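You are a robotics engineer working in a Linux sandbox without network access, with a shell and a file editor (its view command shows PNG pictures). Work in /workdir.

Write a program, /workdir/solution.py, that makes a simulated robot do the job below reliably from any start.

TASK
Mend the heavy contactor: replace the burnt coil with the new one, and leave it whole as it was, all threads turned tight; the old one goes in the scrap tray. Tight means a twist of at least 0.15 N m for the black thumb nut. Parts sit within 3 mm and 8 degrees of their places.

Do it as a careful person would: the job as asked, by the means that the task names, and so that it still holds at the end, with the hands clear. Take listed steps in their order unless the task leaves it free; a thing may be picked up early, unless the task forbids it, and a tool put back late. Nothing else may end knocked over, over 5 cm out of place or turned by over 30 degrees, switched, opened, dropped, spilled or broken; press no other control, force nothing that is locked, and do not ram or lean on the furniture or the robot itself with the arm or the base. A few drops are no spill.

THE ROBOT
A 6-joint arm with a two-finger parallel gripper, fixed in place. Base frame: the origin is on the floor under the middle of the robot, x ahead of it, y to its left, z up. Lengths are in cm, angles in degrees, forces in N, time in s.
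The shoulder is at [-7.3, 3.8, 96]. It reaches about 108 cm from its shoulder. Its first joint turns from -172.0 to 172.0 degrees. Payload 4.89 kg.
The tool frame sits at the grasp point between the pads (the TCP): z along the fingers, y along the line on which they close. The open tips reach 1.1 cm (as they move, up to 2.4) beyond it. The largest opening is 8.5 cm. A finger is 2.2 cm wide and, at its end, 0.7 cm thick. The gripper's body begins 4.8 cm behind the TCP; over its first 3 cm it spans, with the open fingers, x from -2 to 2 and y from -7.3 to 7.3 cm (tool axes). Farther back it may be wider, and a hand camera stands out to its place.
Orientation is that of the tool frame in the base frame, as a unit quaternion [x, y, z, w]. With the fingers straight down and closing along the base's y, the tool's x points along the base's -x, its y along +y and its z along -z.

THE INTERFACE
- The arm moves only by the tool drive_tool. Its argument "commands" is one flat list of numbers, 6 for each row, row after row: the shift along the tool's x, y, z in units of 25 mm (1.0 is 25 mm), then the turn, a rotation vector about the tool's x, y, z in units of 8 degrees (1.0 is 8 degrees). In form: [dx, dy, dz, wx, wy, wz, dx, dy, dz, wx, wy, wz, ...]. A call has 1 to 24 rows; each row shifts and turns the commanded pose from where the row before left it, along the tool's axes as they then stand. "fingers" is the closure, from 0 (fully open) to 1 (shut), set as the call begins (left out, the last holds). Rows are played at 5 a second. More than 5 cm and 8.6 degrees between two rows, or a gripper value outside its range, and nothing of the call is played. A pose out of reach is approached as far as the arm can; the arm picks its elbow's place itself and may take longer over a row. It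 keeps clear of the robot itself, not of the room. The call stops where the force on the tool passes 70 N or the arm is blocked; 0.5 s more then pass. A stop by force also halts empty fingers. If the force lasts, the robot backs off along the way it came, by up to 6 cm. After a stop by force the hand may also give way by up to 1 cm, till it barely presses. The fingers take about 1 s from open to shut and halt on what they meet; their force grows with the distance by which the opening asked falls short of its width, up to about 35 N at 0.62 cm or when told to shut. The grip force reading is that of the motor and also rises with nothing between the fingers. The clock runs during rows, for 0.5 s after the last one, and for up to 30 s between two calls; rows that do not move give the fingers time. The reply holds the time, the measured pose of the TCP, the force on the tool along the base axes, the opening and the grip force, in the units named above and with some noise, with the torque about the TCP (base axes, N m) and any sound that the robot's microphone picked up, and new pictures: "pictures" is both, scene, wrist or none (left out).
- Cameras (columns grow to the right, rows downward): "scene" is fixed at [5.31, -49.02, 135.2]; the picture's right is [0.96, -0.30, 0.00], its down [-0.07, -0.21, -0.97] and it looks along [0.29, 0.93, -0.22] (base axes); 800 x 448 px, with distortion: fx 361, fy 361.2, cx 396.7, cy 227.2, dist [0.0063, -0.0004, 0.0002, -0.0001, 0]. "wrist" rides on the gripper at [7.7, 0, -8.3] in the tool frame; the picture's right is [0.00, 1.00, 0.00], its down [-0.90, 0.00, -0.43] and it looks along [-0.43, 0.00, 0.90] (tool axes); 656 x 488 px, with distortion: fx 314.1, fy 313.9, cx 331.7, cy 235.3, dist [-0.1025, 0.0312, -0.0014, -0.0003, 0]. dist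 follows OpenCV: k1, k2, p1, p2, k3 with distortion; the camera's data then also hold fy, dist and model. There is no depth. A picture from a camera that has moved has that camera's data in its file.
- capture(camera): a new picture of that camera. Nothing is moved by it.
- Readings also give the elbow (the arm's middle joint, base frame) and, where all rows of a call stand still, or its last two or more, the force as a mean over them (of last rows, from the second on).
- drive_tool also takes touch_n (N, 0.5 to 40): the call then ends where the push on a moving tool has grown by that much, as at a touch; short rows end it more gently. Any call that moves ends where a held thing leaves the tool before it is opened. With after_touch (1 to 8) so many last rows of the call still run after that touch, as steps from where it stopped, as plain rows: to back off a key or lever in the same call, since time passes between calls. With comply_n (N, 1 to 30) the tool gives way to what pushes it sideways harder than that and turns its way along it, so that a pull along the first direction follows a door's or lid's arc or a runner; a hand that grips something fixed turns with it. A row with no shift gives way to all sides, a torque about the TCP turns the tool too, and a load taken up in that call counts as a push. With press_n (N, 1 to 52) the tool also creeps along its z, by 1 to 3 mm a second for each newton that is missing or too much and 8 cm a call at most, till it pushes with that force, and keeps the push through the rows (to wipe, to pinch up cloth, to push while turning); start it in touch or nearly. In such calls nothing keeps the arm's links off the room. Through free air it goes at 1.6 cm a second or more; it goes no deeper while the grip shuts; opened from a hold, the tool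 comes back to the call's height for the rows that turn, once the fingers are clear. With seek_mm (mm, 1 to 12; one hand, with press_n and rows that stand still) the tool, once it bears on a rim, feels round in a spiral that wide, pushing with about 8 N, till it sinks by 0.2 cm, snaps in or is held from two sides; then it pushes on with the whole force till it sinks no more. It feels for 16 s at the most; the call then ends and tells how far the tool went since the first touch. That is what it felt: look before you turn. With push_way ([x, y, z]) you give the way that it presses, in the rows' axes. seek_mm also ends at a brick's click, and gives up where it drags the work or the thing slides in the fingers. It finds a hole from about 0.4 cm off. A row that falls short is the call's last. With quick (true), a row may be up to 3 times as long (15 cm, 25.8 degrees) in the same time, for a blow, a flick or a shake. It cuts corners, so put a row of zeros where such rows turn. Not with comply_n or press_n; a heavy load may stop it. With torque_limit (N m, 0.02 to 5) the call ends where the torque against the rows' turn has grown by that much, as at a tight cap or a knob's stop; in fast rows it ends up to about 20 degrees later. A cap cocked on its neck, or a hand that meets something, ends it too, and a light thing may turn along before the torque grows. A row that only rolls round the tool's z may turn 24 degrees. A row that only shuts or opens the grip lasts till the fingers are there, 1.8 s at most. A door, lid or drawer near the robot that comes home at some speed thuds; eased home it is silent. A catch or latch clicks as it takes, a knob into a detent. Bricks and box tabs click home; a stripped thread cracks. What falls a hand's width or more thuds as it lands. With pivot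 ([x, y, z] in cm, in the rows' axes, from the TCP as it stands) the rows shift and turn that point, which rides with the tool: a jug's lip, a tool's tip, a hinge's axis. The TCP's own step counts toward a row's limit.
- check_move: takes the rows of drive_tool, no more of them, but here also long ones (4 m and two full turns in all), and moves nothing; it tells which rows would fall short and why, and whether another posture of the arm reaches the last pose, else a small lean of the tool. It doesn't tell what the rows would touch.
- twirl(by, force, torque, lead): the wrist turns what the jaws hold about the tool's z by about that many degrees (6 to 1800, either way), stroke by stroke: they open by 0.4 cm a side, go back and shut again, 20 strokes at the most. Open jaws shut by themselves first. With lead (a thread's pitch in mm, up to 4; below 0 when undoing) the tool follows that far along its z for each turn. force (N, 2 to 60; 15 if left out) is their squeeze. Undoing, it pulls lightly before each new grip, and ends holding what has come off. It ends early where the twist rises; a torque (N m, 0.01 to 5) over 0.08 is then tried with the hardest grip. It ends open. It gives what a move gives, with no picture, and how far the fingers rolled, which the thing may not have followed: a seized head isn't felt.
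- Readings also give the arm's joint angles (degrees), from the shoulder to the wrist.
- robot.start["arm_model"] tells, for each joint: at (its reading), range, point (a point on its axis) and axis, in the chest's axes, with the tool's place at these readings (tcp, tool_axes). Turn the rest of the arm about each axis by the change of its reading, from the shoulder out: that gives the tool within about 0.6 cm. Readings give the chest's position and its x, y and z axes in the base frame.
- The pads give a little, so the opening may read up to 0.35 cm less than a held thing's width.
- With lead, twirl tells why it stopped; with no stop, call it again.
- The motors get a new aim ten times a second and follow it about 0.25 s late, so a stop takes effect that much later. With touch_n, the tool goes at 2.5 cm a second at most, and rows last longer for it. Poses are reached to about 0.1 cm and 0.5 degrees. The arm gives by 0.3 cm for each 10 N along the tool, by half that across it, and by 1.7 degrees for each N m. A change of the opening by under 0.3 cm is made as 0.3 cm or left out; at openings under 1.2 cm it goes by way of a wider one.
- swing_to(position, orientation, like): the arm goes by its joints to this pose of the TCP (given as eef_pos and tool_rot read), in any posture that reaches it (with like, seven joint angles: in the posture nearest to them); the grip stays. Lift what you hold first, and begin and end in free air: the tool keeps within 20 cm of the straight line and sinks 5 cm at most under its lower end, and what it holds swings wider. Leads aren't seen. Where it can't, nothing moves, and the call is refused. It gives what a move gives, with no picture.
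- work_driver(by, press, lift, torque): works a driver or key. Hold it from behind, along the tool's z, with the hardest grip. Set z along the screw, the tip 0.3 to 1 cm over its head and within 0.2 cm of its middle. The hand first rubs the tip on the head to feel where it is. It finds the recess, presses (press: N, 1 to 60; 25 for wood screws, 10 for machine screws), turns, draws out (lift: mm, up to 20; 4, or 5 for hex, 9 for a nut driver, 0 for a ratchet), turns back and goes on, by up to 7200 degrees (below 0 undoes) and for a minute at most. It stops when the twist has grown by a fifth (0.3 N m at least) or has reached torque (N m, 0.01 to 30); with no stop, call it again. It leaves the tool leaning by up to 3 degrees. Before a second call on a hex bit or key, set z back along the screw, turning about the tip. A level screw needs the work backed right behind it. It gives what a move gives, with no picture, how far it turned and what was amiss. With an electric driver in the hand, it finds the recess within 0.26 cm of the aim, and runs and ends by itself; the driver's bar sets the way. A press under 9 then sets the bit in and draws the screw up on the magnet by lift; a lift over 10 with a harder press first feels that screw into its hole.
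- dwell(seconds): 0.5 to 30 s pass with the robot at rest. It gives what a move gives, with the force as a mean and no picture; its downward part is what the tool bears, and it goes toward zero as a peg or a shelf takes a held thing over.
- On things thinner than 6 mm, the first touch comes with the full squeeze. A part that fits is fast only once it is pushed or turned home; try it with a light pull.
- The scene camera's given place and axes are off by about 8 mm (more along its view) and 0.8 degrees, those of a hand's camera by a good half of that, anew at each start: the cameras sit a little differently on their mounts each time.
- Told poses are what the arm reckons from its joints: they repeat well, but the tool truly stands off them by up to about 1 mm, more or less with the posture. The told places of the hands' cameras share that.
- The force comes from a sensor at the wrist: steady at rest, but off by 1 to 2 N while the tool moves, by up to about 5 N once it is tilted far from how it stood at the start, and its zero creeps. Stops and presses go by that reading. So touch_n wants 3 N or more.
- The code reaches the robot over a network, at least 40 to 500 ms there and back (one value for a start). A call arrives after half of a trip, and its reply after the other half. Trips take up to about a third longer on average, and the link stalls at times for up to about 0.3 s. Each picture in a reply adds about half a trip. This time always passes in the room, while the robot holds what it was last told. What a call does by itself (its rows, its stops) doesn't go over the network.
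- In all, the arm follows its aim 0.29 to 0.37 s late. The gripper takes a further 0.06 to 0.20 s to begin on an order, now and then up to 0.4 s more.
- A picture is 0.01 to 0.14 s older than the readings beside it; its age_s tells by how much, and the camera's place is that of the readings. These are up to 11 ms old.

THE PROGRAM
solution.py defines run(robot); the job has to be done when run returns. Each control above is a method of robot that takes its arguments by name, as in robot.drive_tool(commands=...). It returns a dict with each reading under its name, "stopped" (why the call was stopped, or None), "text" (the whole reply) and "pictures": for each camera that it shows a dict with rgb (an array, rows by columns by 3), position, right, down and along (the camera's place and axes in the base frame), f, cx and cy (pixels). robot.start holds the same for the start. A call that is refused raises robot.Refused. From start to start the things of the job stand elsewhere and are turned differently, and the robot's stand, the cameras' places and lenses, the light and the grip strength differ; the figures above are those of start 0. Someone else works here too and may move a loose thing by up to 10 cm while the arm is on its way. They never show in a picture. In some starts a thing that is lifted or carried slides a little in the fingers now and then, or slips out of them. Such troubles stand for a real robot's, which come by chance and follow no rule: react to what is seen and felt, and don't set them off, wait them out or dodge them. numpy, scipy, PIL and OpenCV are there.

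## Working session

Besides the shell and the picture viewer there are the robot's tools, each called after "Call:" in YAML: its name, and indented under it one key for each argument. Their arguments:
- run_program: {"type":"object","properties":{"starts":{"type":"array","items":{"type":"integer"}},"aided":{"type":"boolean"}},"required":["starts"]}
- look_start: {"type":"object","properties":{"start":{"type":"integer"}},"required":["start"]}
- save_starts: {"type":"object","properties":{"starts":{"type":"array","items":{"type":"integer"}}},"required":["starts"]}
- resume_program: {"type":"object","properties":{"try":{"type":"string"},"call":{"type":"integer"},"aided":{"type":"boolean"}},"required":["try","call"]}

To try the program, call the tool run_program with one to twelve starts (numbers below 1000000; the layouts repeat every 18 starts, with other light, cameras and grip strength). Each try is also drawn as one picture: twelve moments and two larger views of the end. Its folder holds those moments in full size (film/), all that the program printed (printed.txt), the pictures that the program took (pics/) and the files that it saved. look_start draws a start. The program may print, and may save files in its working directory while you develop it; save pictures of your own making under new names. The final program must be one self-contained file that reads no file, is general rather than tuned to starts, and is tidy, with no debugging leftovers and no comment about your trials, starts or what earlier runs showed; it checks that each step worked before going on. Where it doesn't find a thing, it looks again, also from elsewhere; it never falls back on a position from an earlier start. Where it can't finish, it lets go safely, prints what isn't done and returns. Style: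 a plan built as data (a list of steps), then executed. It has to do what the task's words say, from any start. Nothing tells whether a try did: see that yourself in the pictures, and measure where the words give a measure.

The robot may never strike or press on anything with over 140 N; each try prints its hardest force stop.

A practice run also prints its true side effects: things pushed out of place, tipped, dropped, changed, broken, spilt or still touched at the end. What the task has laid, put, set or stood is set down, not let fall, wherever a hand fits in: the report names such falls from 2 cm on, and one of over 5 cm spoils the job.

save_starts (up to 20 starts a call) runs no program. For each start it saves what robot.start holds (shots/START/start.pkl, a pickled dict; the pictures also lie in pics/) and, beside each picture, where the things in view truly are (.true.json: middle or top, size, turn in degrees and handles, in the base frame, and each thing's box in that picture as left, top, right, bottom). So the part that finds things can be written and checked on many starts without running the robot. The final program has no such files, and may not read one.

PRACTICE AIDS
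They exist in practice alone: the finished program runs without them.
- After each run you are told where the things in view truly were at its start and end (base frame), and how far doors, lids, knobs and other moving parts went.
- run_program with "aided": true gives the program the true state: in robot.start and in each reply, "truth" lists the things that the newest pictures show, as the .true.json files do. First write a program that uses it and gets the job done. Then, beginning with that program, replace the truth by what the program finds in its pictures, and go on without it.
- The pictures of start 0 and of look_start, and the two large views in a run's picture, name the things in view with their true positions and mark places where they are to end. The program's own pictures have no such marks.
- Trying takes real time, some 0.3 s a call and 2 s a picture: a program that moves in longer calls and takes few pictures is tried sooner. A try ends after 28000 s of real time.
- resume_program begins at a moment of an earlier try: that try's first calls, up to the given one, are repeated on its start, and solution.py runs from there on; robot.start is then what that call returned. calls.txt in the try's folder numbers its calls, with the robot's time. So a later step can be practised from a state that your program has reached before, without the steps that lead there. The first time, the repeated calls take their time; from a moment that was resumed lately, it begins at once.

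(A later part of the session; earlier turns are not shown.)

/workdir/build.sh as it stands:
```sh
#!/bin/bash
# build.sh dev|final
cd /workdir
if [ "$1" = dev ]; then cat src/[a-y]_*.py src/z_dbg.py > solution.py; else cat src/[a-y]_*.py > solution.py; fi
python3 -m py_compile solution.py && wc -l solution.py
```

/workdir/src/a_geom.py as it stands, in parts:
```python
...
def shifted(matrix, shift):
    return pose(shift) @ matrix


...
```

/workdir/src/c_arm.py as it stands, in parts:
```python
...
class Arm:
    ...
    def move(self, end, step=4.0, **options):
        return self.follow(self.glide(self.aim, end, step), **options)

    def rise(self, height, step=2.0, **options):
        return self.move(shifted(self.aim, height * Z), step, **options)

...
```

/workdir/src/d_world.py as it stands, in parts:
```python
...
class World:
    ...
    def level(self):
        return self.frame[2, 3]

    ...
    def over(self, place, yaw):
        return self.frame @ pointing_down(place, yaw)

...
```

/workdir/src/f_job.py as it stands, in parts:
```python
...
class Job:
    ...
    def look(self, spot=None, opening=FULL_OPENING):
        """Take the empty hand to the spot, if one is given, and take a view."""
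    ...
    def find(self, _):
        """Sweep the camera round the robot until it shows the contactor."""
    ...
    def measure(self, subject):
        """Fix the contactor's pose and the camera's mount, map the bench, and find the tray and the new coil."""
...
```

Call:
run_program:
  starts: [1000,1001,1002,1003,1004,1005,1006,1007,1008,1009,1010,1011]
  aided: false

```text
start 1000: the program ran to its end; ended at 437 s after 49 calls; force stops 0; side effects: hc nut on the floor; picture: runs/022_start1000/film.png
truly, at the start (base frame, cm): new coil middle [75.7, -50.0, 75.7], turned -111.0 degrees; terminal head middle [58.7, -53.0, 82.2], turned -135.0 degrees; arc cover middle [58.7, -53.0, 84.1], turned -135.0 degrees; black thumb nut middle [62.3, -49.4, 85.5], turned -135.0 degrees; black thumb nut middle [55.1, -56.7, 85.5], turned -135.0 degrees; burnt coil middle [58.7, -53.0, 77.5], turned -135.0 degrees; scrap tray top [46.4, -68.6, 74.4], turned -46.0 degrees
truly, at the end (base frame, cm): new coil middle [75.7, -50.0, 75.7], turned -111.0 degrees; terminal head middle [58.7, -53.0, 82.2], turned -135.0 degrees; arc cover middle [58.7, -53.0, 84.1], turned -135.0 degrees; black thumb nut middle [55.1, -56.7, 85.5], turned -135.0 degrees; burnt coil middle [58.7, -53.0, 77.5], turned -135.0 degrees; scrap tray top [46.4, -68.6, 74.4], turned -46.0 degrees; scrap tray middle [46.4, -68.6, 75.3], turned 134.0 degrees; contactor leaflet middle [74.5, -80.4, 87.3], turned -150.0 degrees; grey plug middle [41.3, -82.0, 74.6], turned -135.0 degrees; grey plug middle [38.0, -85.4, 74.6], turned -135.0 degrees; grey lead middle [30.6, -74.6, 74.3]; red plug middle [34.1, -89.2, 74.6], turned -135.0 degrees; red lead middle [23.4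, -81.8, 74.3]; red plug middle [30.7, -92.6, 74.6], turned -135.0 degrees
Stopped at "take_out left nut": the hand has no room to get at the part.
Not done: take_out left nut; take_out right nut; take_out arc cover; take_out terminal head; take_out magnet carrier; take_out left spring; take_out right spring; scrap burnt coil; fit new coil; fit right spring; fit left spring; fit magnet carrier; fit terminal head; fit arc cover; fit right nut; tighten right nut; fit left nut; tighten left nut; check contactor

start 1001: the program ran to its end; ended at 1217 s after 179 calls; force stops 0; side effects: none; picture: runs/022_start1001/film.png
truly, at the start (base frame, cm): new coil middle [17.9, 54.0, 75.7], turned -56.0 degrees; terminal head middle [21.0, 64.0, 82.2], turned 0.0 degrees; arc cover middle [21.0, 64.0, 84.1], turned 0.0 degrees; black thumb nut middle [15.9, 64.0, 85.5], turned 0.0 degrees; black thumb nut middle [26.1, 64.0, 85.5], turned 0.0 degrees; burnt coil middle [21.0, 64.0, 77.5], turned 0.0 degrees; scrap tray top [33.8, 74.0, 74.4], turned 26.0 degrees; scrap tray middle [33.8, 74.0, 75.3], turned -154.0 degrees; grey lead middle [56.1, 59.4, 74.3]
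truly, at the end (base frame, cm): new coil middle [21.0, 64.0, 77.5], turned 0.0 degrees; terminal head middle [21.0, 64.0, 82.2], turned 0.0 degrees; arc cover middle [21.1, 63.9, 84.1], turned 0.0 degrees; black thumb nut middle [15.9, 64.0, 85.5], turned 0.0 degrees; black thumb nut middle [26.1, 64.0, 85.5], turned -3.0 degrees; burnt coil middle [33.9, 74.0, 76.1], turned -19.0 degrees; scrap tray top [33.8, 74.0, 74.4], turned 26.0 degrees; scrap tray middle [33.8, 74.0, 75.3], turned -154.0 degrees; contactor leaflet middle [25.4, 95.8, 87.3], turned -4.0 degrees; switch cam middle [-20.0, 79.8, 74.6], turned 0.0 degrees
The coil is replaced and the contactor is whole and tight again.

start 1002: the program ran to its end; ended at 1267 s after 199 calls; force stops 0; side effects: none; picture: runs/022_start1002/film.png
truly, at the start (base frame, cm): new coil middle [64.8, 40.4, 75.7], turned -75.0 degrees; terminal head middle [38.9, 51.6, 82.2], turned -45.0 degrees; arc cover middle [38.9, 51.6, 84.1], turned -45.0 degrees; black thumb nut middle [35.3, 55.2, 85.5], turned -45.0 degrees; black thumb nut middle [42.5, 48.0, 85.5], turned -45.0 degrees; burnt coil middle [38.9, 51.6, 77.5], turned -45.0 degrees; scrap tray top [47.0, 34.3, 74.4], turned 135.0 degrees; scrap tray middle [47.0, 34.3, 75.3], turned -45.0 degrees
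truly, at the end (base frame, cm): new coil middle [38.8, 51.6, 77.5], turned -45.0 degrees; terminal head middle [38.9, 51.6, 82.2], turned -45.0 degrees; arc cover middle [38.8, 51.6, 84.1], turned -45.0 degrees; black thumb nut middle [35.3, 55.2, 85.5], turned -38.0 degrees; black thumb nut middle [42.5, 48.0, 85.5], turned -47.0 degrees; burnt coil middle [47.0, 34.3, 76.1], turned -45.0 degrees; scrap tray top [47.0, 34.3, 74.4], turned 135.0 degrees; scrap tray middle [47.0, 34.3, 75.3], turned -45.0 degrees; contactor leaflet middle [68.1, 66.0, 87.3], turned -49.0 degrees; switch cam middle [21.1, 91.8, 74.6], turned -45.0 degrees
The coil is replaced and the contactor is whole and tight again.

start 1003: the program ran to its end; ended at 1155 s after 177 calls; force stops 0; side effects: none; picture: runs/022_start1003/film.png
truly, at the start (base frame, cm): new coil middle [47.5, 67.9, 75.7], turned 32.0 degrees; terminal head middle [31.8, 65.8, 82.2], turned -45.0 degrees; arc cover middle [31.8, 65.8, 84.1], turned -45.0 degrees; black thumb nut middle [28.2, 69.4, 85.5], turned -45.0 degrees; black thumb nut middle [35.4, 62.2, 85.5], turned -45.0 degrees; burnt coil middle [31.8, 65.8, 77.5], turned -45.0 degrees; scrap tray top [41.4, 52.8, 74.4], turned 180.0 degrees; scrap tray middle [41.4, 52.8, 75.3], turned 0.0 degrees; grey lead middle [53.4, 37.7, 74.3]; grey plug middle [60.7, 48.4, 74.6], turned -45.0 degrees; grey plug middle [64.1, 45.0, 74.6], turned -45.0 degrees; red lead middle [60.6, 30.5, 74.3]; red plug middle [68.0, 41.2, 74.6], turned -45.0 degrees; red plug middle [71.3, 37.8, 74.6], turned -45.0 degrees
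truly, at the end (base frame, cm): new coil middle [31.8, 65.8, 77.5], turned -45.0 degrees; terminal head middle [31.8, 65.8, 82.2], turned -45.0 degrees; arc cover middle [31.9, 65.7, 84.1], turned -45.0 degrees; black thumb nut middle [28.2, 69.4, 85.5], turned -36.0 degrees; black thumb nut middle [35.4, 62.2, 85.5], turned -38.0 degrees; burnt coil middle [41.4, 52.7, 76.1], turned -45.0 degrees; scrap tray top [41.4, 52.8, 74.4], turned 180.0 degrees; scrap tray middle [41.4, 52.8, 75.3], turned 0.0 degrees; contactor leaflet middle [57.8, 87.1, 87.3], turned -48.0 degrees; switch cam middle [14.0, 105.9, 74.6], turned -45.0 degrees
The coil is replaced and the contactor is whole and tight again.

start 1004: the program ran to its end; ended at 1201 s after 177 calls; force stops 0; side effects: none; picture: runs/022_start1004/film.png
truly, at the start (base frame, cm): new coil middle [75.8, 38.6, 75.7], turned 4.0 degrees; terminal head middle [60.1, 51.6, 82.2], turned -45.0 degrees; arc cover middle [60.1, 51.6, 84.1], turned -45.0 degrees; black thumb nut middle [56.5, 55.2, 85.5], turned -45.0 degrees; black thumb nut middle [63.7, 48.0, 85.5], turned -45.0 degrees; burnt coil middle [60.1, 51.6, 77.5], turned -45.0 degrees; grey lead middle [81.7, 23.5, 74.3]
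truly, at the end (base frame, cm): new coil middle [60.1, 51.7, 77.5], turned -45.0 degrees; terminal head middle [60.2, 51.6, 82.2], turned -45.0 degrees; arc cover middle [60.2, 51.6, 84.1], turned -45.0 degrees; black thumb nut middle [56.5, 55.2, 85.5], turned -40.0 degrees; black thumb nut middle [63.7, 48.0, 85.5], turned -48.0 degrees; burnt coil middle [70.0, 58.8, 76.1], turned -48.0 degrees; scrap tray top [70.0, 58.7, 74.4], turned -48.0 degrees; scrap tray middle [70.0, 58.7, 75.3], turned 132.0 degrees; contactor leaflet middle [85.8, 71.3, 87.3], turned -37.0 degrees; switch cam middle [42.3, 91.8, 74.6], turned -45.0 degrees
The coil is replaced and the contactor is whole and tight again.

start 1005: the program ran to its end; ended at 1227 s after 178 calls; force stops 0; side effects: none; picture: runs/022_start1005/film.png
truly, at the start (base frame, cm): new coil middle [69.4, -48.4, 75.7], turned -138.0 degrees; terminal head middle [64.0, -31.0, 82.2], turned -90.0 degrees; arc cover middle [64.0, -31.0, 84.1], turned -90.0 degrees; black thumb nut middle [64.0, -25.9, 85.5], turned -90.0 degrees; black thumb nut middle [64.0, -36.1, 85.5], turned -90.0 degrees; burnt coil middle [64.0, -31.0, 77.5], turned -90.0 degrees; scrap tray top [57.5, -49.0, 74.4], turned 90.0 degrees; switch cam middle [79.8, 10.0, 74.6], turned -90.0 degrees
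truly, at the end (base frame, cm): new coil middle [64.0, -30.9, 77.5], turned -90.0 degrees; terminal head middle [64.1, -30.9, 82.2], turned -90.0 degrees; arc cover middle [64.0, -30.9, 84.1], turned -90.0 degrees; black thumb nut middle [64.0, -25.9, 85.5], turned 91.0 degrees; black thumb nut middle [64.0, -36.1, 85.5], turned 93.0 degrees; burnt coil middle [57.6, -48.9, 76.1], turned -90.0 degrees; scrap tray top [57.5, -49.0, 74.4], turned 90.0 degrees; contactor leaflet middle [89.7, -37.9, 87.3], turned -82.0 degrees; scrap tray middle [57.5, -49.0, 75.3], turned -90.0 degrees; switch cam middle [79.8, 10.0, 74.6], turned -90.0 degrees
The coil is replaced and the contactor is whole and tight again.

start 1006: the program ran to its end; ended at 1301 s after 189 calls; force stops 0; side effects: none; picture: runs/022_start1006/film.png
truly, at the start (base frame, cm): new coil middle [78.2, 12.7, 75.7], turned 90.0 degrees; terminal head middle [67.2, 9.2, 82.2], turned -45.0 degrees; arc cover middle [67.2, 9.2, 84.1], turned -45.0 degrees; black thumb nut middle [63.6, 12.8, 85.5], turned -45.0 degrees; black thumb nut middle [70.8, 5.6, 85.5], turned -45.0 degrees; burnt coil middle [67.2, 9.2, 77.5], turned -45.0 degrees; scrap tray top [75.3, -8.1, 74.4], turned 135.0 degrees; scrap tray middle [75.3, -8.1, 75.3], turned -45.0 degrees
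truly, at the end (base frame, cm): new coil middle [67.2, 9.2, 77.5], turned 135.0 degrees; terminal head middle [67.3, 9.2, 82.2], turned -45.0 degrees; arc cover middle [67.3, 9.1, 84.1], turned -45.0 degrees; black thumb nut middle [63.6, 12.8, 85.5], turned -61.0 degrees; black thumb nut middle [70.8, 5.6, 85.5], turned -53.0 degrees; burnt coil middle [75.4, -8.0, 76.1], turned -45.0 degrees; scrap tray top [75.3, -8.1, 74.4], turned 135.0 degrees; scrap tray middle [75.3, -8.1, 75.3], turned -45.0 degrees; contactor leaflet middle [90.8, 26.7, 87.3], turned -39.0 degrees; switch cam middle [49.4, 49.4, 74.6], turned -45.0 degrees
The coil is replaced and the contactor is whole and tight again.

start 1007: the program ran to its end; ended at 1335 s after 205 calls; force stops 0; side effects: none; picture: runs/022_start1007/film.png
truly, at the start (base frame, cm): new coil middle [80.2, -5.8, 75.7], turned -129.0 degrees; terminal head middle [69.0, 14.0, 82.2], turned -90.0 degrees; arc cover middle [69.0, 14.0, 84.1], turned -90.0 degrees; black thumb nut middle [69.0, 19.1, 85.5], turned -90.0 degrees; black thumb nut middle [69.0, 8.9, 85.5], turned -90.0 degrees; burnt coil middle [69.0, 14.0, 77.5], turned -90.0 degrees; scrap tray top [62.5, -4.0, 74.4], turned 90.0 degrees; red lead middle [64.4, -31.3, 74.3]; brown lead middle [64.4, -41.5, 74.3]; grey lead middle [64.4, -21.1, 74.3]; red plug middle [77.2, -33.7, 74.6], turned -90.0 degrees; red plug middle [77.2, -28.9, 74.6], turned -90.0 degrees; brown plug middle [77.2, -39.1, 74.6], turned -90.0 degrees
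truly, at the end (base frame, cm): new coil middle [69.0, 14.1, 77.5], turned -90.0 degrees; terminal head middle [69.1, 14.1, 82.2], turned -90.0 degrees; arc cover middle [69.0, 14.0, 84.1], turned -90.0 degrees; black thumb nut middle [69.0, 19.1, 85.5], turned -81.0 degrees; black thumb nut middle [69.0, 8.9, 85.5], turned -81.0 degrees; burnt coil middle [62.5, -3.9, 76.1], turned -90.0 degrees; scrap tray top [62.5, -4.0, 74.4], turned 90.0 degrees; scrap tray middle [62.5, -4.0, 75.3], turned -90.0 degrees; contactor leaflet middle [101.9, 9.5, 87.3], turned -74.0 degrees; switch cam middle [84.8, 55.0, 74.6], turned -90.0 degrees
The coil is replaced and the contactor is whole and tight again.

start 1008: the program ran to its end; ended at 1297 s after 202 calls; force stops 0; side effects: none; picture: runs/022_start1008/film.png
truly, at the start (base frame, cm): new coil middle [54.8, 44.5, 75.7], turned 132.0 degrees; return spring middle [65.8, 53.0, 79.7], turned -45.0 degrees; return spring middle [68.6, 50.2, 79.7], turned -45.0 degrees; terminal head middle [67.2, 51.6, 82.2], turned -45.0 degrees; arc cover middle [67.2, 51.6, 84.1], turned -45.0 degrees; black thumb nut middle [63.6, 55.2, 85.5], turned -45.0 degrees; black thumb nut middle [70.8, 48.0, 85.5], turned -45.0 degrees; burnt coil middle [67.2, 51.6, 77.5], turned -45.0 degrees; scrap tray top [75.3, 34.3, 74.4], turned 135.0 degrees; scrap tray middle [75.3, 34.3, 75.3], turned -45.0 degrees
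truly, at the end (base frame, cm): new coil middle [67.3, 51.6, 77.5], turned 135.0 degrees; terminal head middle [67.2, 51.7, 82.2], turned -45.0 degrees; arc cover middle [67.3, 51.6, 84.1], turned -45.0 degrees; black thumb nut middle [63.6, 55.2, 85.5], turned -45.0 degrees; black thumb nut middle [70.8, 48.0, 85.5], turned 131.0 degrees; burnt coil middle [75.4, 34.3, 76.1], turned -45.0 degrees; scrap tray top [75.3, 34.3, 74.4], turned 135.0 degrees; scrap tray middle [75.3, 34.3, 75.3], turned -45.0 degrees; contactor leaflet middle [91.3, 70.3, 87.3], turned -40.0 degrees; switch cam middle [49.4, 91.8, 74.6], turned -45.0 degrees
The coil is replaced and the contactor is whole and tight again.

start 1009: the program ran to its end; ended at 1201 s after 186 calls; force stops 0; side effects: none; picture: runs/022_start1009/film.png
truly, at the start (base frame, cm): new coil middle [80.5, -56.6, 75.7], turned 31.0 degrees; terminal head middle [72.8, -46.0, 82.2], turned -135.0 degrees; arc cover middle [72.8, -46.0, 84.1], turned -135.0 degrees; black thumb nut middle [76.4, -42.4, 85.5], turned -135.0 degrees; black thumb nut middle [69.2, -49.6, 85.5], turned -135.0 degrees; burnt coil middle [72.8, -46.0, 77.5], turned -135.0 degrees; scrap tray top [55.5, -54.1, 74.4], turned 45.0 degrees
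truly, at the end (base frame, cm): new coil middle [72.9, -46.0, 77.5], turned 45.0 degrees; terminal head middle [72.8, -46.0, 82.2], turned -135.0 degrees; arc cover middle [72.8, -46.0, 84.1], turned -135.0 degrees; black thumb nut middle [76.4, -42.4, 85.5], turned 44.0 degrees; black thumb nut middle [69.2, -49.6, 85.5], turned 47.0 degrees; burnt coil middle [55.6, -54.2, 76.1], turned -135.0 degrees; scrap tray top [55.5, -54.1, 74.4], turned 45.0 degrees; scrap tray middle [55.5, -54.1, 75.3], turned -135.0 degrees; contactor leaflet middle [90.2, -73.5, 87.3], turned -128.0 degrees; switch cam middle [113.0, -28.1, 74.6], turned -135.0 degrees
The coil is replaced and the contactor is whole and tight again.

start 1010: the program ran to its end; ended at 1192 s after 186 calls; force stops 0; side effects: none; picture: runs/022_start1010/film.png
truly, at the start (base frame, cm): new coil middle [82.9, 8.1, 75.7], turned -170.0 degrees; terminal head middle [74.0, 19.0, 82.2], turned -90.0 degrees; arc cover middle [74.0, 19.0, 84.1], turned -90.0 degrees; black thumb nut middle [74.0, 24.1, 85.5], turned -90.0 degrees; black thumb nut middle [74.0, 13.9, 85.5], turned -90.0 degrees; burnt coil middle [74.0, 19.0, 77.5], turned -90.0 degrees; scrap tray top [67.5, 1.0, 74.4], turned 90.0 degrees; grey lead middle [69.4, -16.1, 74.3]; scrap tray middle [67.5, 1.0, 75.3], turned -90.0 degrees; red lead middle [69.4, -26.3, 74.3]; grey plug middle [82.2, -13.7, 74.6], turned -90.0 degrees
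truly, at the end (base frame, cm): new coil middle [74.0, 19.1, 77.5], turned -90.0 degrees; terminal head middle [74.0, 19.1, 82.2], turned -90.0 degrees; arc cover middle [74.0, 19.1, 84.1], turned -90.0 degrees; black thumb nut middle [74.0, 24.1, 85.5], turned -99.0 degrees; black thumb nut middle [74.0, 13.9, 85.5], turned -81.0 degrees; burnt coil middle [67.5, 1.0, 76.1], turned -90.0 degrees; scrap tray top [67.5, 1.0, 74.4], turned 90.0 degrees; scrap tray middle [67.5, 1.0, 75.3], turned -90.0 degrees; contactor leaflet middle [103.5, 13.3, 87.3], turned -79.0 degrees; switch cam middle [89.8, 60.0, 74.6], turned -90.0 degrees
The coil is replaced and the contactor is whole and tight again.

start 1011: the program ran to its end; ended at 1161 s after 180 calls; force stops 0; side effects: none; picture: runs/022_start1011/film.png
truly, at the start (base frame, cm): new coil middle [87.9, 31.5, 75.7], turned 24.0 degrees; terminal head middle [74.2, 30.4, 82.2], turned -45.0 degrees; arc cover middle [74.2, 30.4, 84.1], turned -45.0 degrees; black thumb nut middle [70.6, 34.0, 85.5], turned -45.0 degrees; black thumb nut middle [77.9, 26.8, 85.5], turned -45.0 degrees; burnt coil middle [74.2, 30.4, 77.5], turned -45.0 degrees; scrap tray top [82.4, 13.1, 74.4], turned 135.0 degrees
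truly, at the end (base frame, cm): new coil middle [74.3, 30.4, 77.5], turned -45.0 degrees; terminal head middle [74.3, 30.5, 82.2], turned -45.0 degrees; arc cover middle [74.3, 30.5, 84.1], turned -45.0 degrees; black thumb nut middle [70.6, 34.0, 85.5], turned 142.0 degrees; black thumb nut middle [77.9, 26.8, 85.5], turned -39.0 degrees; burnt coil middle [82.4, 13.2, 76.1], turned -45.0 degrees; scrap tray top [82.4, 13.1, 74.4], turned 135.0 degrees; scrap tray middle [82.4, 13.1, 75.3], turned -45.0 degrees; contactor leaflet middle [102.6, 42.7, 87.3], turned -53.0 degrees; switch cam middle [56.4, 70.6, 74.6], turned -45.0 degrees
The coil is replaced and the contactor is whole and tight again.
```

```bash
cd /workdir; sed -n 19,50p runs/022_start1000/calls.txt | tr '\n' ';'; echo; ls runs/022_start1000 runs/022_start1000/pics | tr '\n' ' '; python3 - <<'EOF'
import cv2,glob,numpy as np
f=sorted(glob.glob('/workdir/runs/022_start1000/pics/*wrist*.png'))
f=f[-18:]; sel=[f[i] for i in (0,1,2,3,4,5,-3,-2,-1)]
ims=[]
for x in sel:
    im=cv2.resize(cv2.imread(x),None,fx=.7,fy=.7,interpolation=cv2.INTER_AREA); cv2.putText(im,x.split('/')[-1],(5,20),0,.6,(0,255,255),2); ims.append(im)
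cv2.imwrite('/workdir/v.png',np.vstack([np.hstack(ims[i:i+3]) for i in (0,3,6)]))
EOF
```

```text
19 98.1 s drive_tool;20 106.3 s drive_tool;21 110.4 s drive_tool;22 113.0 s drive_tool;23 176.6 s twirl;24 241.3 s twirl;25 303.3 s twirl;26 304.5 s drive_tool;27 306.0 s drive_tool;28 309.1 s drive_tool;29 313.5 s drive_tool;30 314.6 s drive_tool;31 318.6 s drive_tool;32 320.1 s drive_tool;33 322.0 s drive_tool;34 325.1 s drive_tool;35 330.5 s drive_tool;36 339.2 s drive_tool;37 345.1 s drive_tool;38 346.6 s drive_tool;39 354.0 s drive_tool;40 357.1 s drive_tool;41 363.1 s drive_tool;42 364.6 s drive_tool;43 384.4 s drive_tool;44 388.8 s drive_tool;45 393.1 s drive_tool;46 397.4 s drive_tool;47 424.2 s drive_tool;48 428.5 s drive_tool;49 436.8 s drive_tool;
runs/022_start1000: calls.txt film film.png pics printed.txt solution.py  runs/022_start1000/pics: 000_scene.json 000_scene.png 000_wrist.json 000_wrist.png 002_wrist.json 002_wrist.png 003_wrist.json 003_wrist.png 005_wrist.json 005_wrist.png 008_wrist.json 008_wrist.png 009_wrist.json 009_wrist.png 010_wrist.json 010_wrist.png 012_wrist.json 012_wrist.png 013_wrist.json 013_wrist.png 015_wrist.json 015_wrist.png 020_wrist.json 020_wrist.png 024_wrist.json 024_wrist.png 025_wrist.json 025_wrist.png 029_wrist.json 029_wrist.png 030_wrist.json 030_wrist.png 032_wrist.json 032_wrist.png 045_wrist.json 045_wrist.png 049_wrist.json 049_wrist.png 050_wrist.json 050_wrist.png 051_wrist.json 051_wrist.png 052_wrist.json 052_wrist.png 055_wrist.json 055_wrist.png 056_wrist.json 056_wrist.png 057_wrist.json 057_wrist.png 060_wrist.json 060_wrist.png 061_wrist.json 061_wrist.png 063_wrist.json 063_wrist.png 064_wrist.json 064_wrist.png 065_wrist.json 065_wrist.png 066_wrist.json 066_wrist.png 068_wrist.json 068_wrist.png 
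```

View /workdir/v.png

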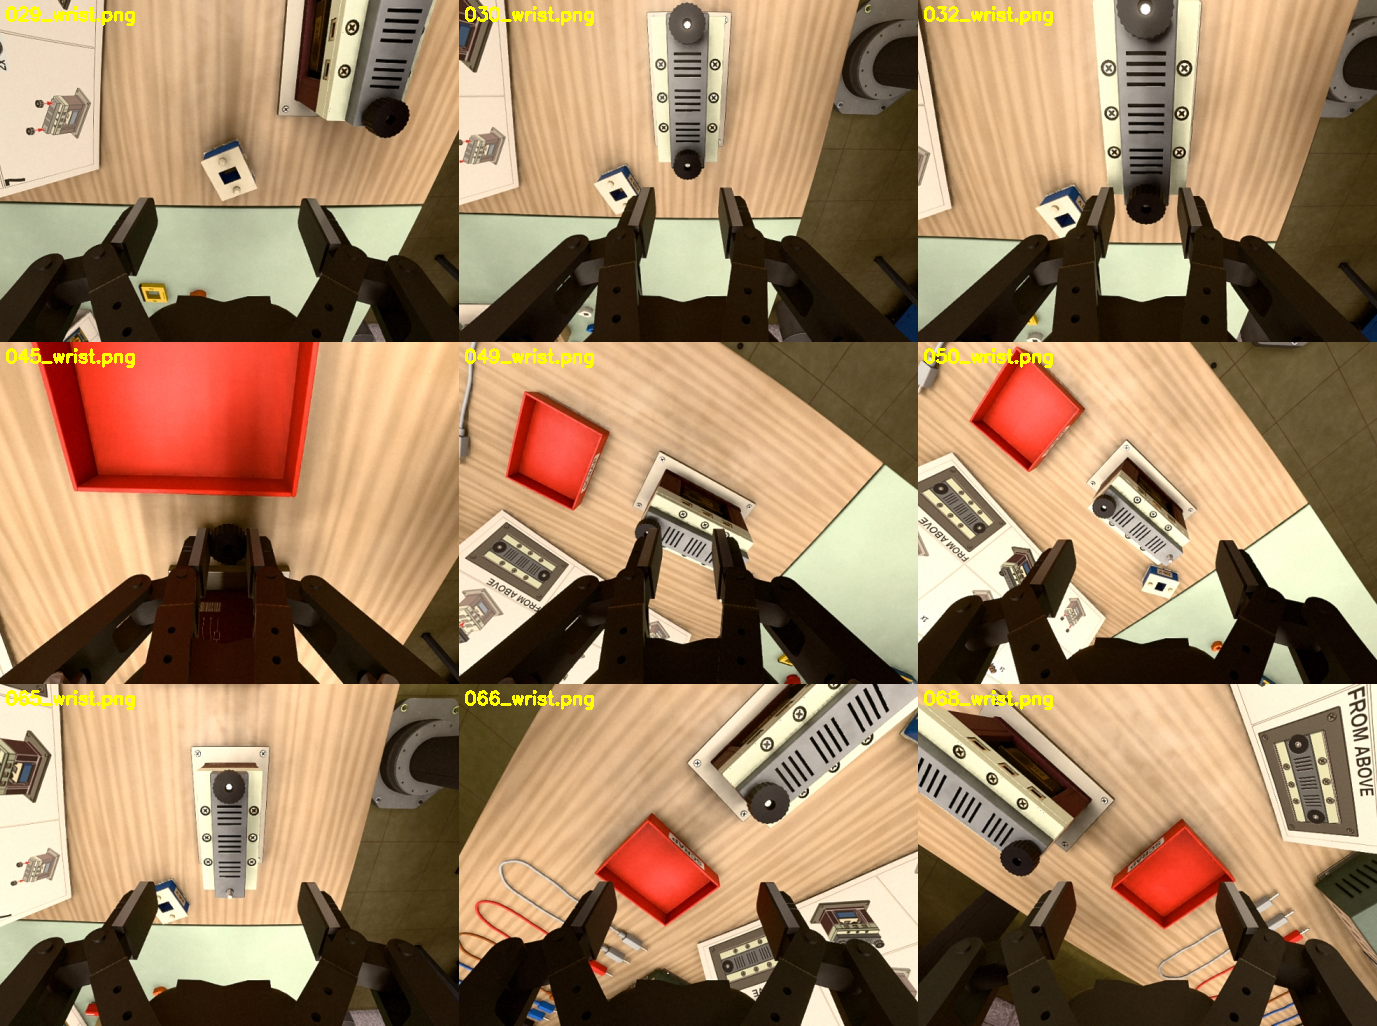

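```bash
cd /workdir && cat runs/022_start1000/pics/045_wrist.json | tr -d ' \n' | cut -c1-400; echo; cat > solution.py <<'EOF'
def run(robot):
    s = robot.start
    print({k: s[k] for k in ('time', 'eef_pos', 'tool_rot', 'wrist_force', 'torque', 'gripper_width', 'stopped', 'heard') if k in s})
    print([(x['name'], x['centre'], x.get('tilt')) for x in s.get('truth', []) if 'nut' in x['name']])
EOF
```

```text
{"position":[45.35,-66.44,86.19],"right":[-0.7077,0.7066,-0.0001],"down":[0.6379,0.639,0.4299],"along":[0.3038,0.3041,-0.9029],"f":314.1,"cx":331.7,"cy":235.3,"fy":313.9,"dist":[-0.1025,0.0312,-0.0014,-0.0003,0],"model":"radial","age_s":0.039}
```

Call:
resume_program:
  try: "022_start1000"
  call: 29
  aided: true

```text
start 1000: the program ran to its end; ended at 314 s after 0 calls; force stops 0; side effects: hc nut is still touched; hc nut is still touched; picture: runs/023_start1000/film.png
truly, at the start (base frame, cm): new coil middle [75.7, -50.0, 75.7], turned -111.0 degrees; terminal head middle [58.7, -53.0, 82.2], turned -135.0 degrees; arc cover middle [58.7, -53.0, 84.1], turned -135.0 degrees; black thumb nut middle [62.3, -49.4, 85.5], turned -135.0 degrees; black thumb nut middle [55.1, -56.7, 85.5], turned -135.0 degrees; burnt coil middle [58.7, -53.0, 77.5], turned -135.0 degrees; scrap tray top [46.4, -68.6, 74.4], turned -46.0 degrees
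truly, at the end (base frame, cm): new coil middle [75.7, -50.0, 75.7], turned -111.0 degrees; terminal head middle [58.7, -53.0, 82.2], turned -135.0 degrees; arc cover middle [58.7, -53.0, 84.1], turned -135.0 degrees; black thumb nut middle [50.9, -60.9, 75.7], turned -136.0 degrees; black thumb nut middle [55.1, -56.7, 85.5], turned -135.0 degrees; burnt coil middle [58.7, -53.0, 77.5], turned -135.0 degrees; scrap tray top [46.4, -68.6, 74.4], turned -46.0 degrees; scrap tray middle [46.4, -68.6, 75.3], turned 134.0 degrees; grey plug middle [41.3, -82.0, 74.6], turned -135.0 degrees; contactor leaflet middle [74.5, -80.4, 87.3], turned -150.0 degrees; brown lead middle [16.2, -89.0, 74.3]
{'time': 313.5, 'eef_pos': [50.87, -60.94, 77.82], 'tool_rot': [-0.384, 0.924, 0.001, 0.002], 'wrist_force': [-1.1, 0.3, 1.9], 'torque': [-0.01, -0.17, 0.04], 'gripper_width': 2.4, 'stopped': "stopped in row 18: the force on the tool changed by as much as was asked; the commanded pose now lies on the row's line, as far along as the tool got"}
[('black thumb nut', [50.9, -60.9, 75.7], 0), ('black thumb nut', [55.1, -56.7, 85.5], 0)]
```

Call:
resume_program:
  try: "022_start1000"
  call: 32
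  aided: true

```text
start 1000: the program ran to its end; ended at 322 s after 0 calls; force stops 0; side effects: none; picture: runs/024_start1000/film.png
truly, at the start (base frame, cm): new coil middle [75.7, -50.0, 75.7], turned -111.0 degrees; terminal head middle [58.7, -53.0, 82.2], turned -135.0 degrees; arc cover middle [58.7, -53.0, 84.1], turned -135.0 degrees; black thumb nut middle [62.3, -49.4, 85.5], turned -135.0 degrees; black thumb nut middle [55.1, -56.7, 85.5], turned -135.0 degrees; burnt coil middle [58.7, -53.0, 77.5], turned -135.0 degrees; scrap tray top [46.4, -68.6, 74.4], turned -46.0 degrees
truly, at the end (base frame, cm): new coil middle [75.7, -50.0, 75.7], turned -111.0 degrees; terminal head middle [58.7, -53.0, 82.2], turned -135.0 degrees; arc cover middle [58.7, -53.0, 84.1], turned -135.0 degrees; black thumb nut middle [64.9, -43.6, 74.7], turned 67.0 degrees; black thumb nut middle [55.1, -56.7, 85.5], turned -135.0 degrees; burnt coil middle [58.7, -53.0, 77.5], turned -135.0 degrees; scrap tray top [46.4, -68.6, 74.4], turned -46.0 degrees; scrap tray middle [46.4, -68.6, 75.3], turned 134.0 degrees; contactor leaflet middle [74.5, -80.4, 87.3], turned -150.0 degrees; switch cam middle [98.8, -35.2, 74.6], turned -135.0 degrees; grey plug middle [41.3, -82.0, 74.6], turned -135.0 degrees; legend plate middle [104.3, -41.4, 74.4], turned -135.0 degrees
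{'time': 322.2, 'eef_pos': [62.75, -46.99, 90.2], 'tool_rot': [0.75, 0.661, -0.001, 0.0], 'wrist_force': [0.0, -0.2, 0.5], 'torque': [0.0, -0.02, 0.0], 'gripper_width': 3.16, 'stopped': None, 'heard': 'thud'}
[('black thumb nut', [64.9, -43.6, 74.7], 0), ('black thumb nut', [55.1, -56.7, 85.5], 0)]
```

```bash
cd /workdir && cp old/final_v5.py solution.py
```

```text
(no output)
```

```bash
cd /workdir && cat src/[a-y]_*.py > solution.py && cat >> solution.py <<'EOF'


def run(robot):
    job = Job(robot); job.find(0); job.measure(0)
    arm, w = job.arm, job.world
    for yaw in (180, 135, 225, 45, 0):
        out = []
        for d in ((3.2, 3.8, 4.2, 4.6, 5.0, 5.4, 5.8) if yaw > 90 else (3.4, 4.4, 5.4, 6.4, 7.4, 9.4, 11.0)):
            top = w.over((-6.3 - d, 0, 8.0), yaw + 180)
            if not out:
                job.look(shifted(top, 8 * Z), 1.0)
            arm.move(top, 2.0)
            free = arm.rise(2.65 - 8.0, 0.2, touch_n=4)
            z = arm.tool[2, 3] - w.level()
            out.append('%.1f:%s' % (d, 'free' if free else '%.1f' % (12.2 - z)))
            arm.move(top, 2.0)
        local = (w.frame[:3, 0]) @ top[:3, :3]
        print('nut lies along tool', local.round(1), *out)
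        arm.rise(8)
EOF
```

```text
(no output)
```

Call:
run_program:
  starts: [1001]
  aided: true

```text
start 1001: the program ran to its end; ended at 446 s after 158 calls; force stops 0; side effects: none; picture: runs/025_start1001/film.png
truly, at the start (base frame, cm): new coil middle [17.9, 54.0, 75.7], turned -56.0 degrees; terminal head middle [21.0, 64.0, 82.2], turned 0.0 degrees; arc cover middle [21.0, 64.0, 84.1], turned 0.0 degrees; black thumb nut middle [15.9, 64.0, 85.5], turned 0.0 degrees; black thumb nut middle [26.1, 64.0, 85.5], turned 0.0 degrees; burnt coil middle [21.0, 64.0, 77.5], turned 0.0 degrees; scrap tray top [33.8, 74.0, 74.4], turned 26.0 degrees; scrap tray middle [33.8, 74.0, 75.3], turned -154.0 degrees; grey lead middle [56.1, 59.4, 74.3]
truly, at the end (base frame, cm): new coil middle [17.9, 54.0, 75.7], turned -56.0 degrees; terminal head middle [21.0, 64.0, 82.2], turned 0.0 degrees; arc cover middle [21.0, 64.0, 84.1], turned 0.0 degrees; black thumb nut middle [15.9, 64.0, 85.5], turned 0.0 degrees; black thumb nut middle [26.1, 64.0, 85.5], turned 0.0 degrees; burnt coil middle [21.0, 64.0, 77.5], turned 0.0 degrees; scrap tray top [33.8, 74.0, 74.4], turned 26.0 degrees; switch cam middle [-20.0, 79.8, 74.6], turned 0.0 degrees; scrap tray middle [33.8, 74.0, 75.3], turned -154.0 degrees; legend plate middle [-19.5, 88.0, 74.4], turned 0.0 degrees; detent star middle [-27.5, 79.5, 74.4], turned 0.0 degrees; contactor leaflet middle [25.4, 95.8, 87.3], turned -4.0 degrees; switch cam middle [-27.5, 87.8, 74.6], turned 0.0 degrees
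nut lies along tool [-1.  0.  0.] 3.2:8.3 3.8:8.3 4.2:8.3 4.6:8.3 5.0:8.4 5.4:free 5.8:free
nut lies along tool [-0.7  0.7  0. ] 3.2:5.6 3.8:7.1 4.2:8.0 4.6:free 5.0:free 5.4:free 5.8:free
nut lies along tool [-0.7 -0.7  0. ] 3.2:5.6 3.8:6.8 4.2:8.8 4.6:free 5.0:free 5.4:free 5.8:free
nut lies along tool [ 0.7  0.7 -0. ] 3.4:5.9 4.4:free 5.4:free 6.4:free 7.4:free 9.4:free 11.0:free
nut lies along tool [ 1. -0. -0.] 3.4:free 4.4:9.2 5.4:8.8 6.4:8.4 7.4:8.4 9.4:free 11.0:free
```

```bash
cd /workdir && cp old/final_v5.py solution.py
```

```text
(no output)
```

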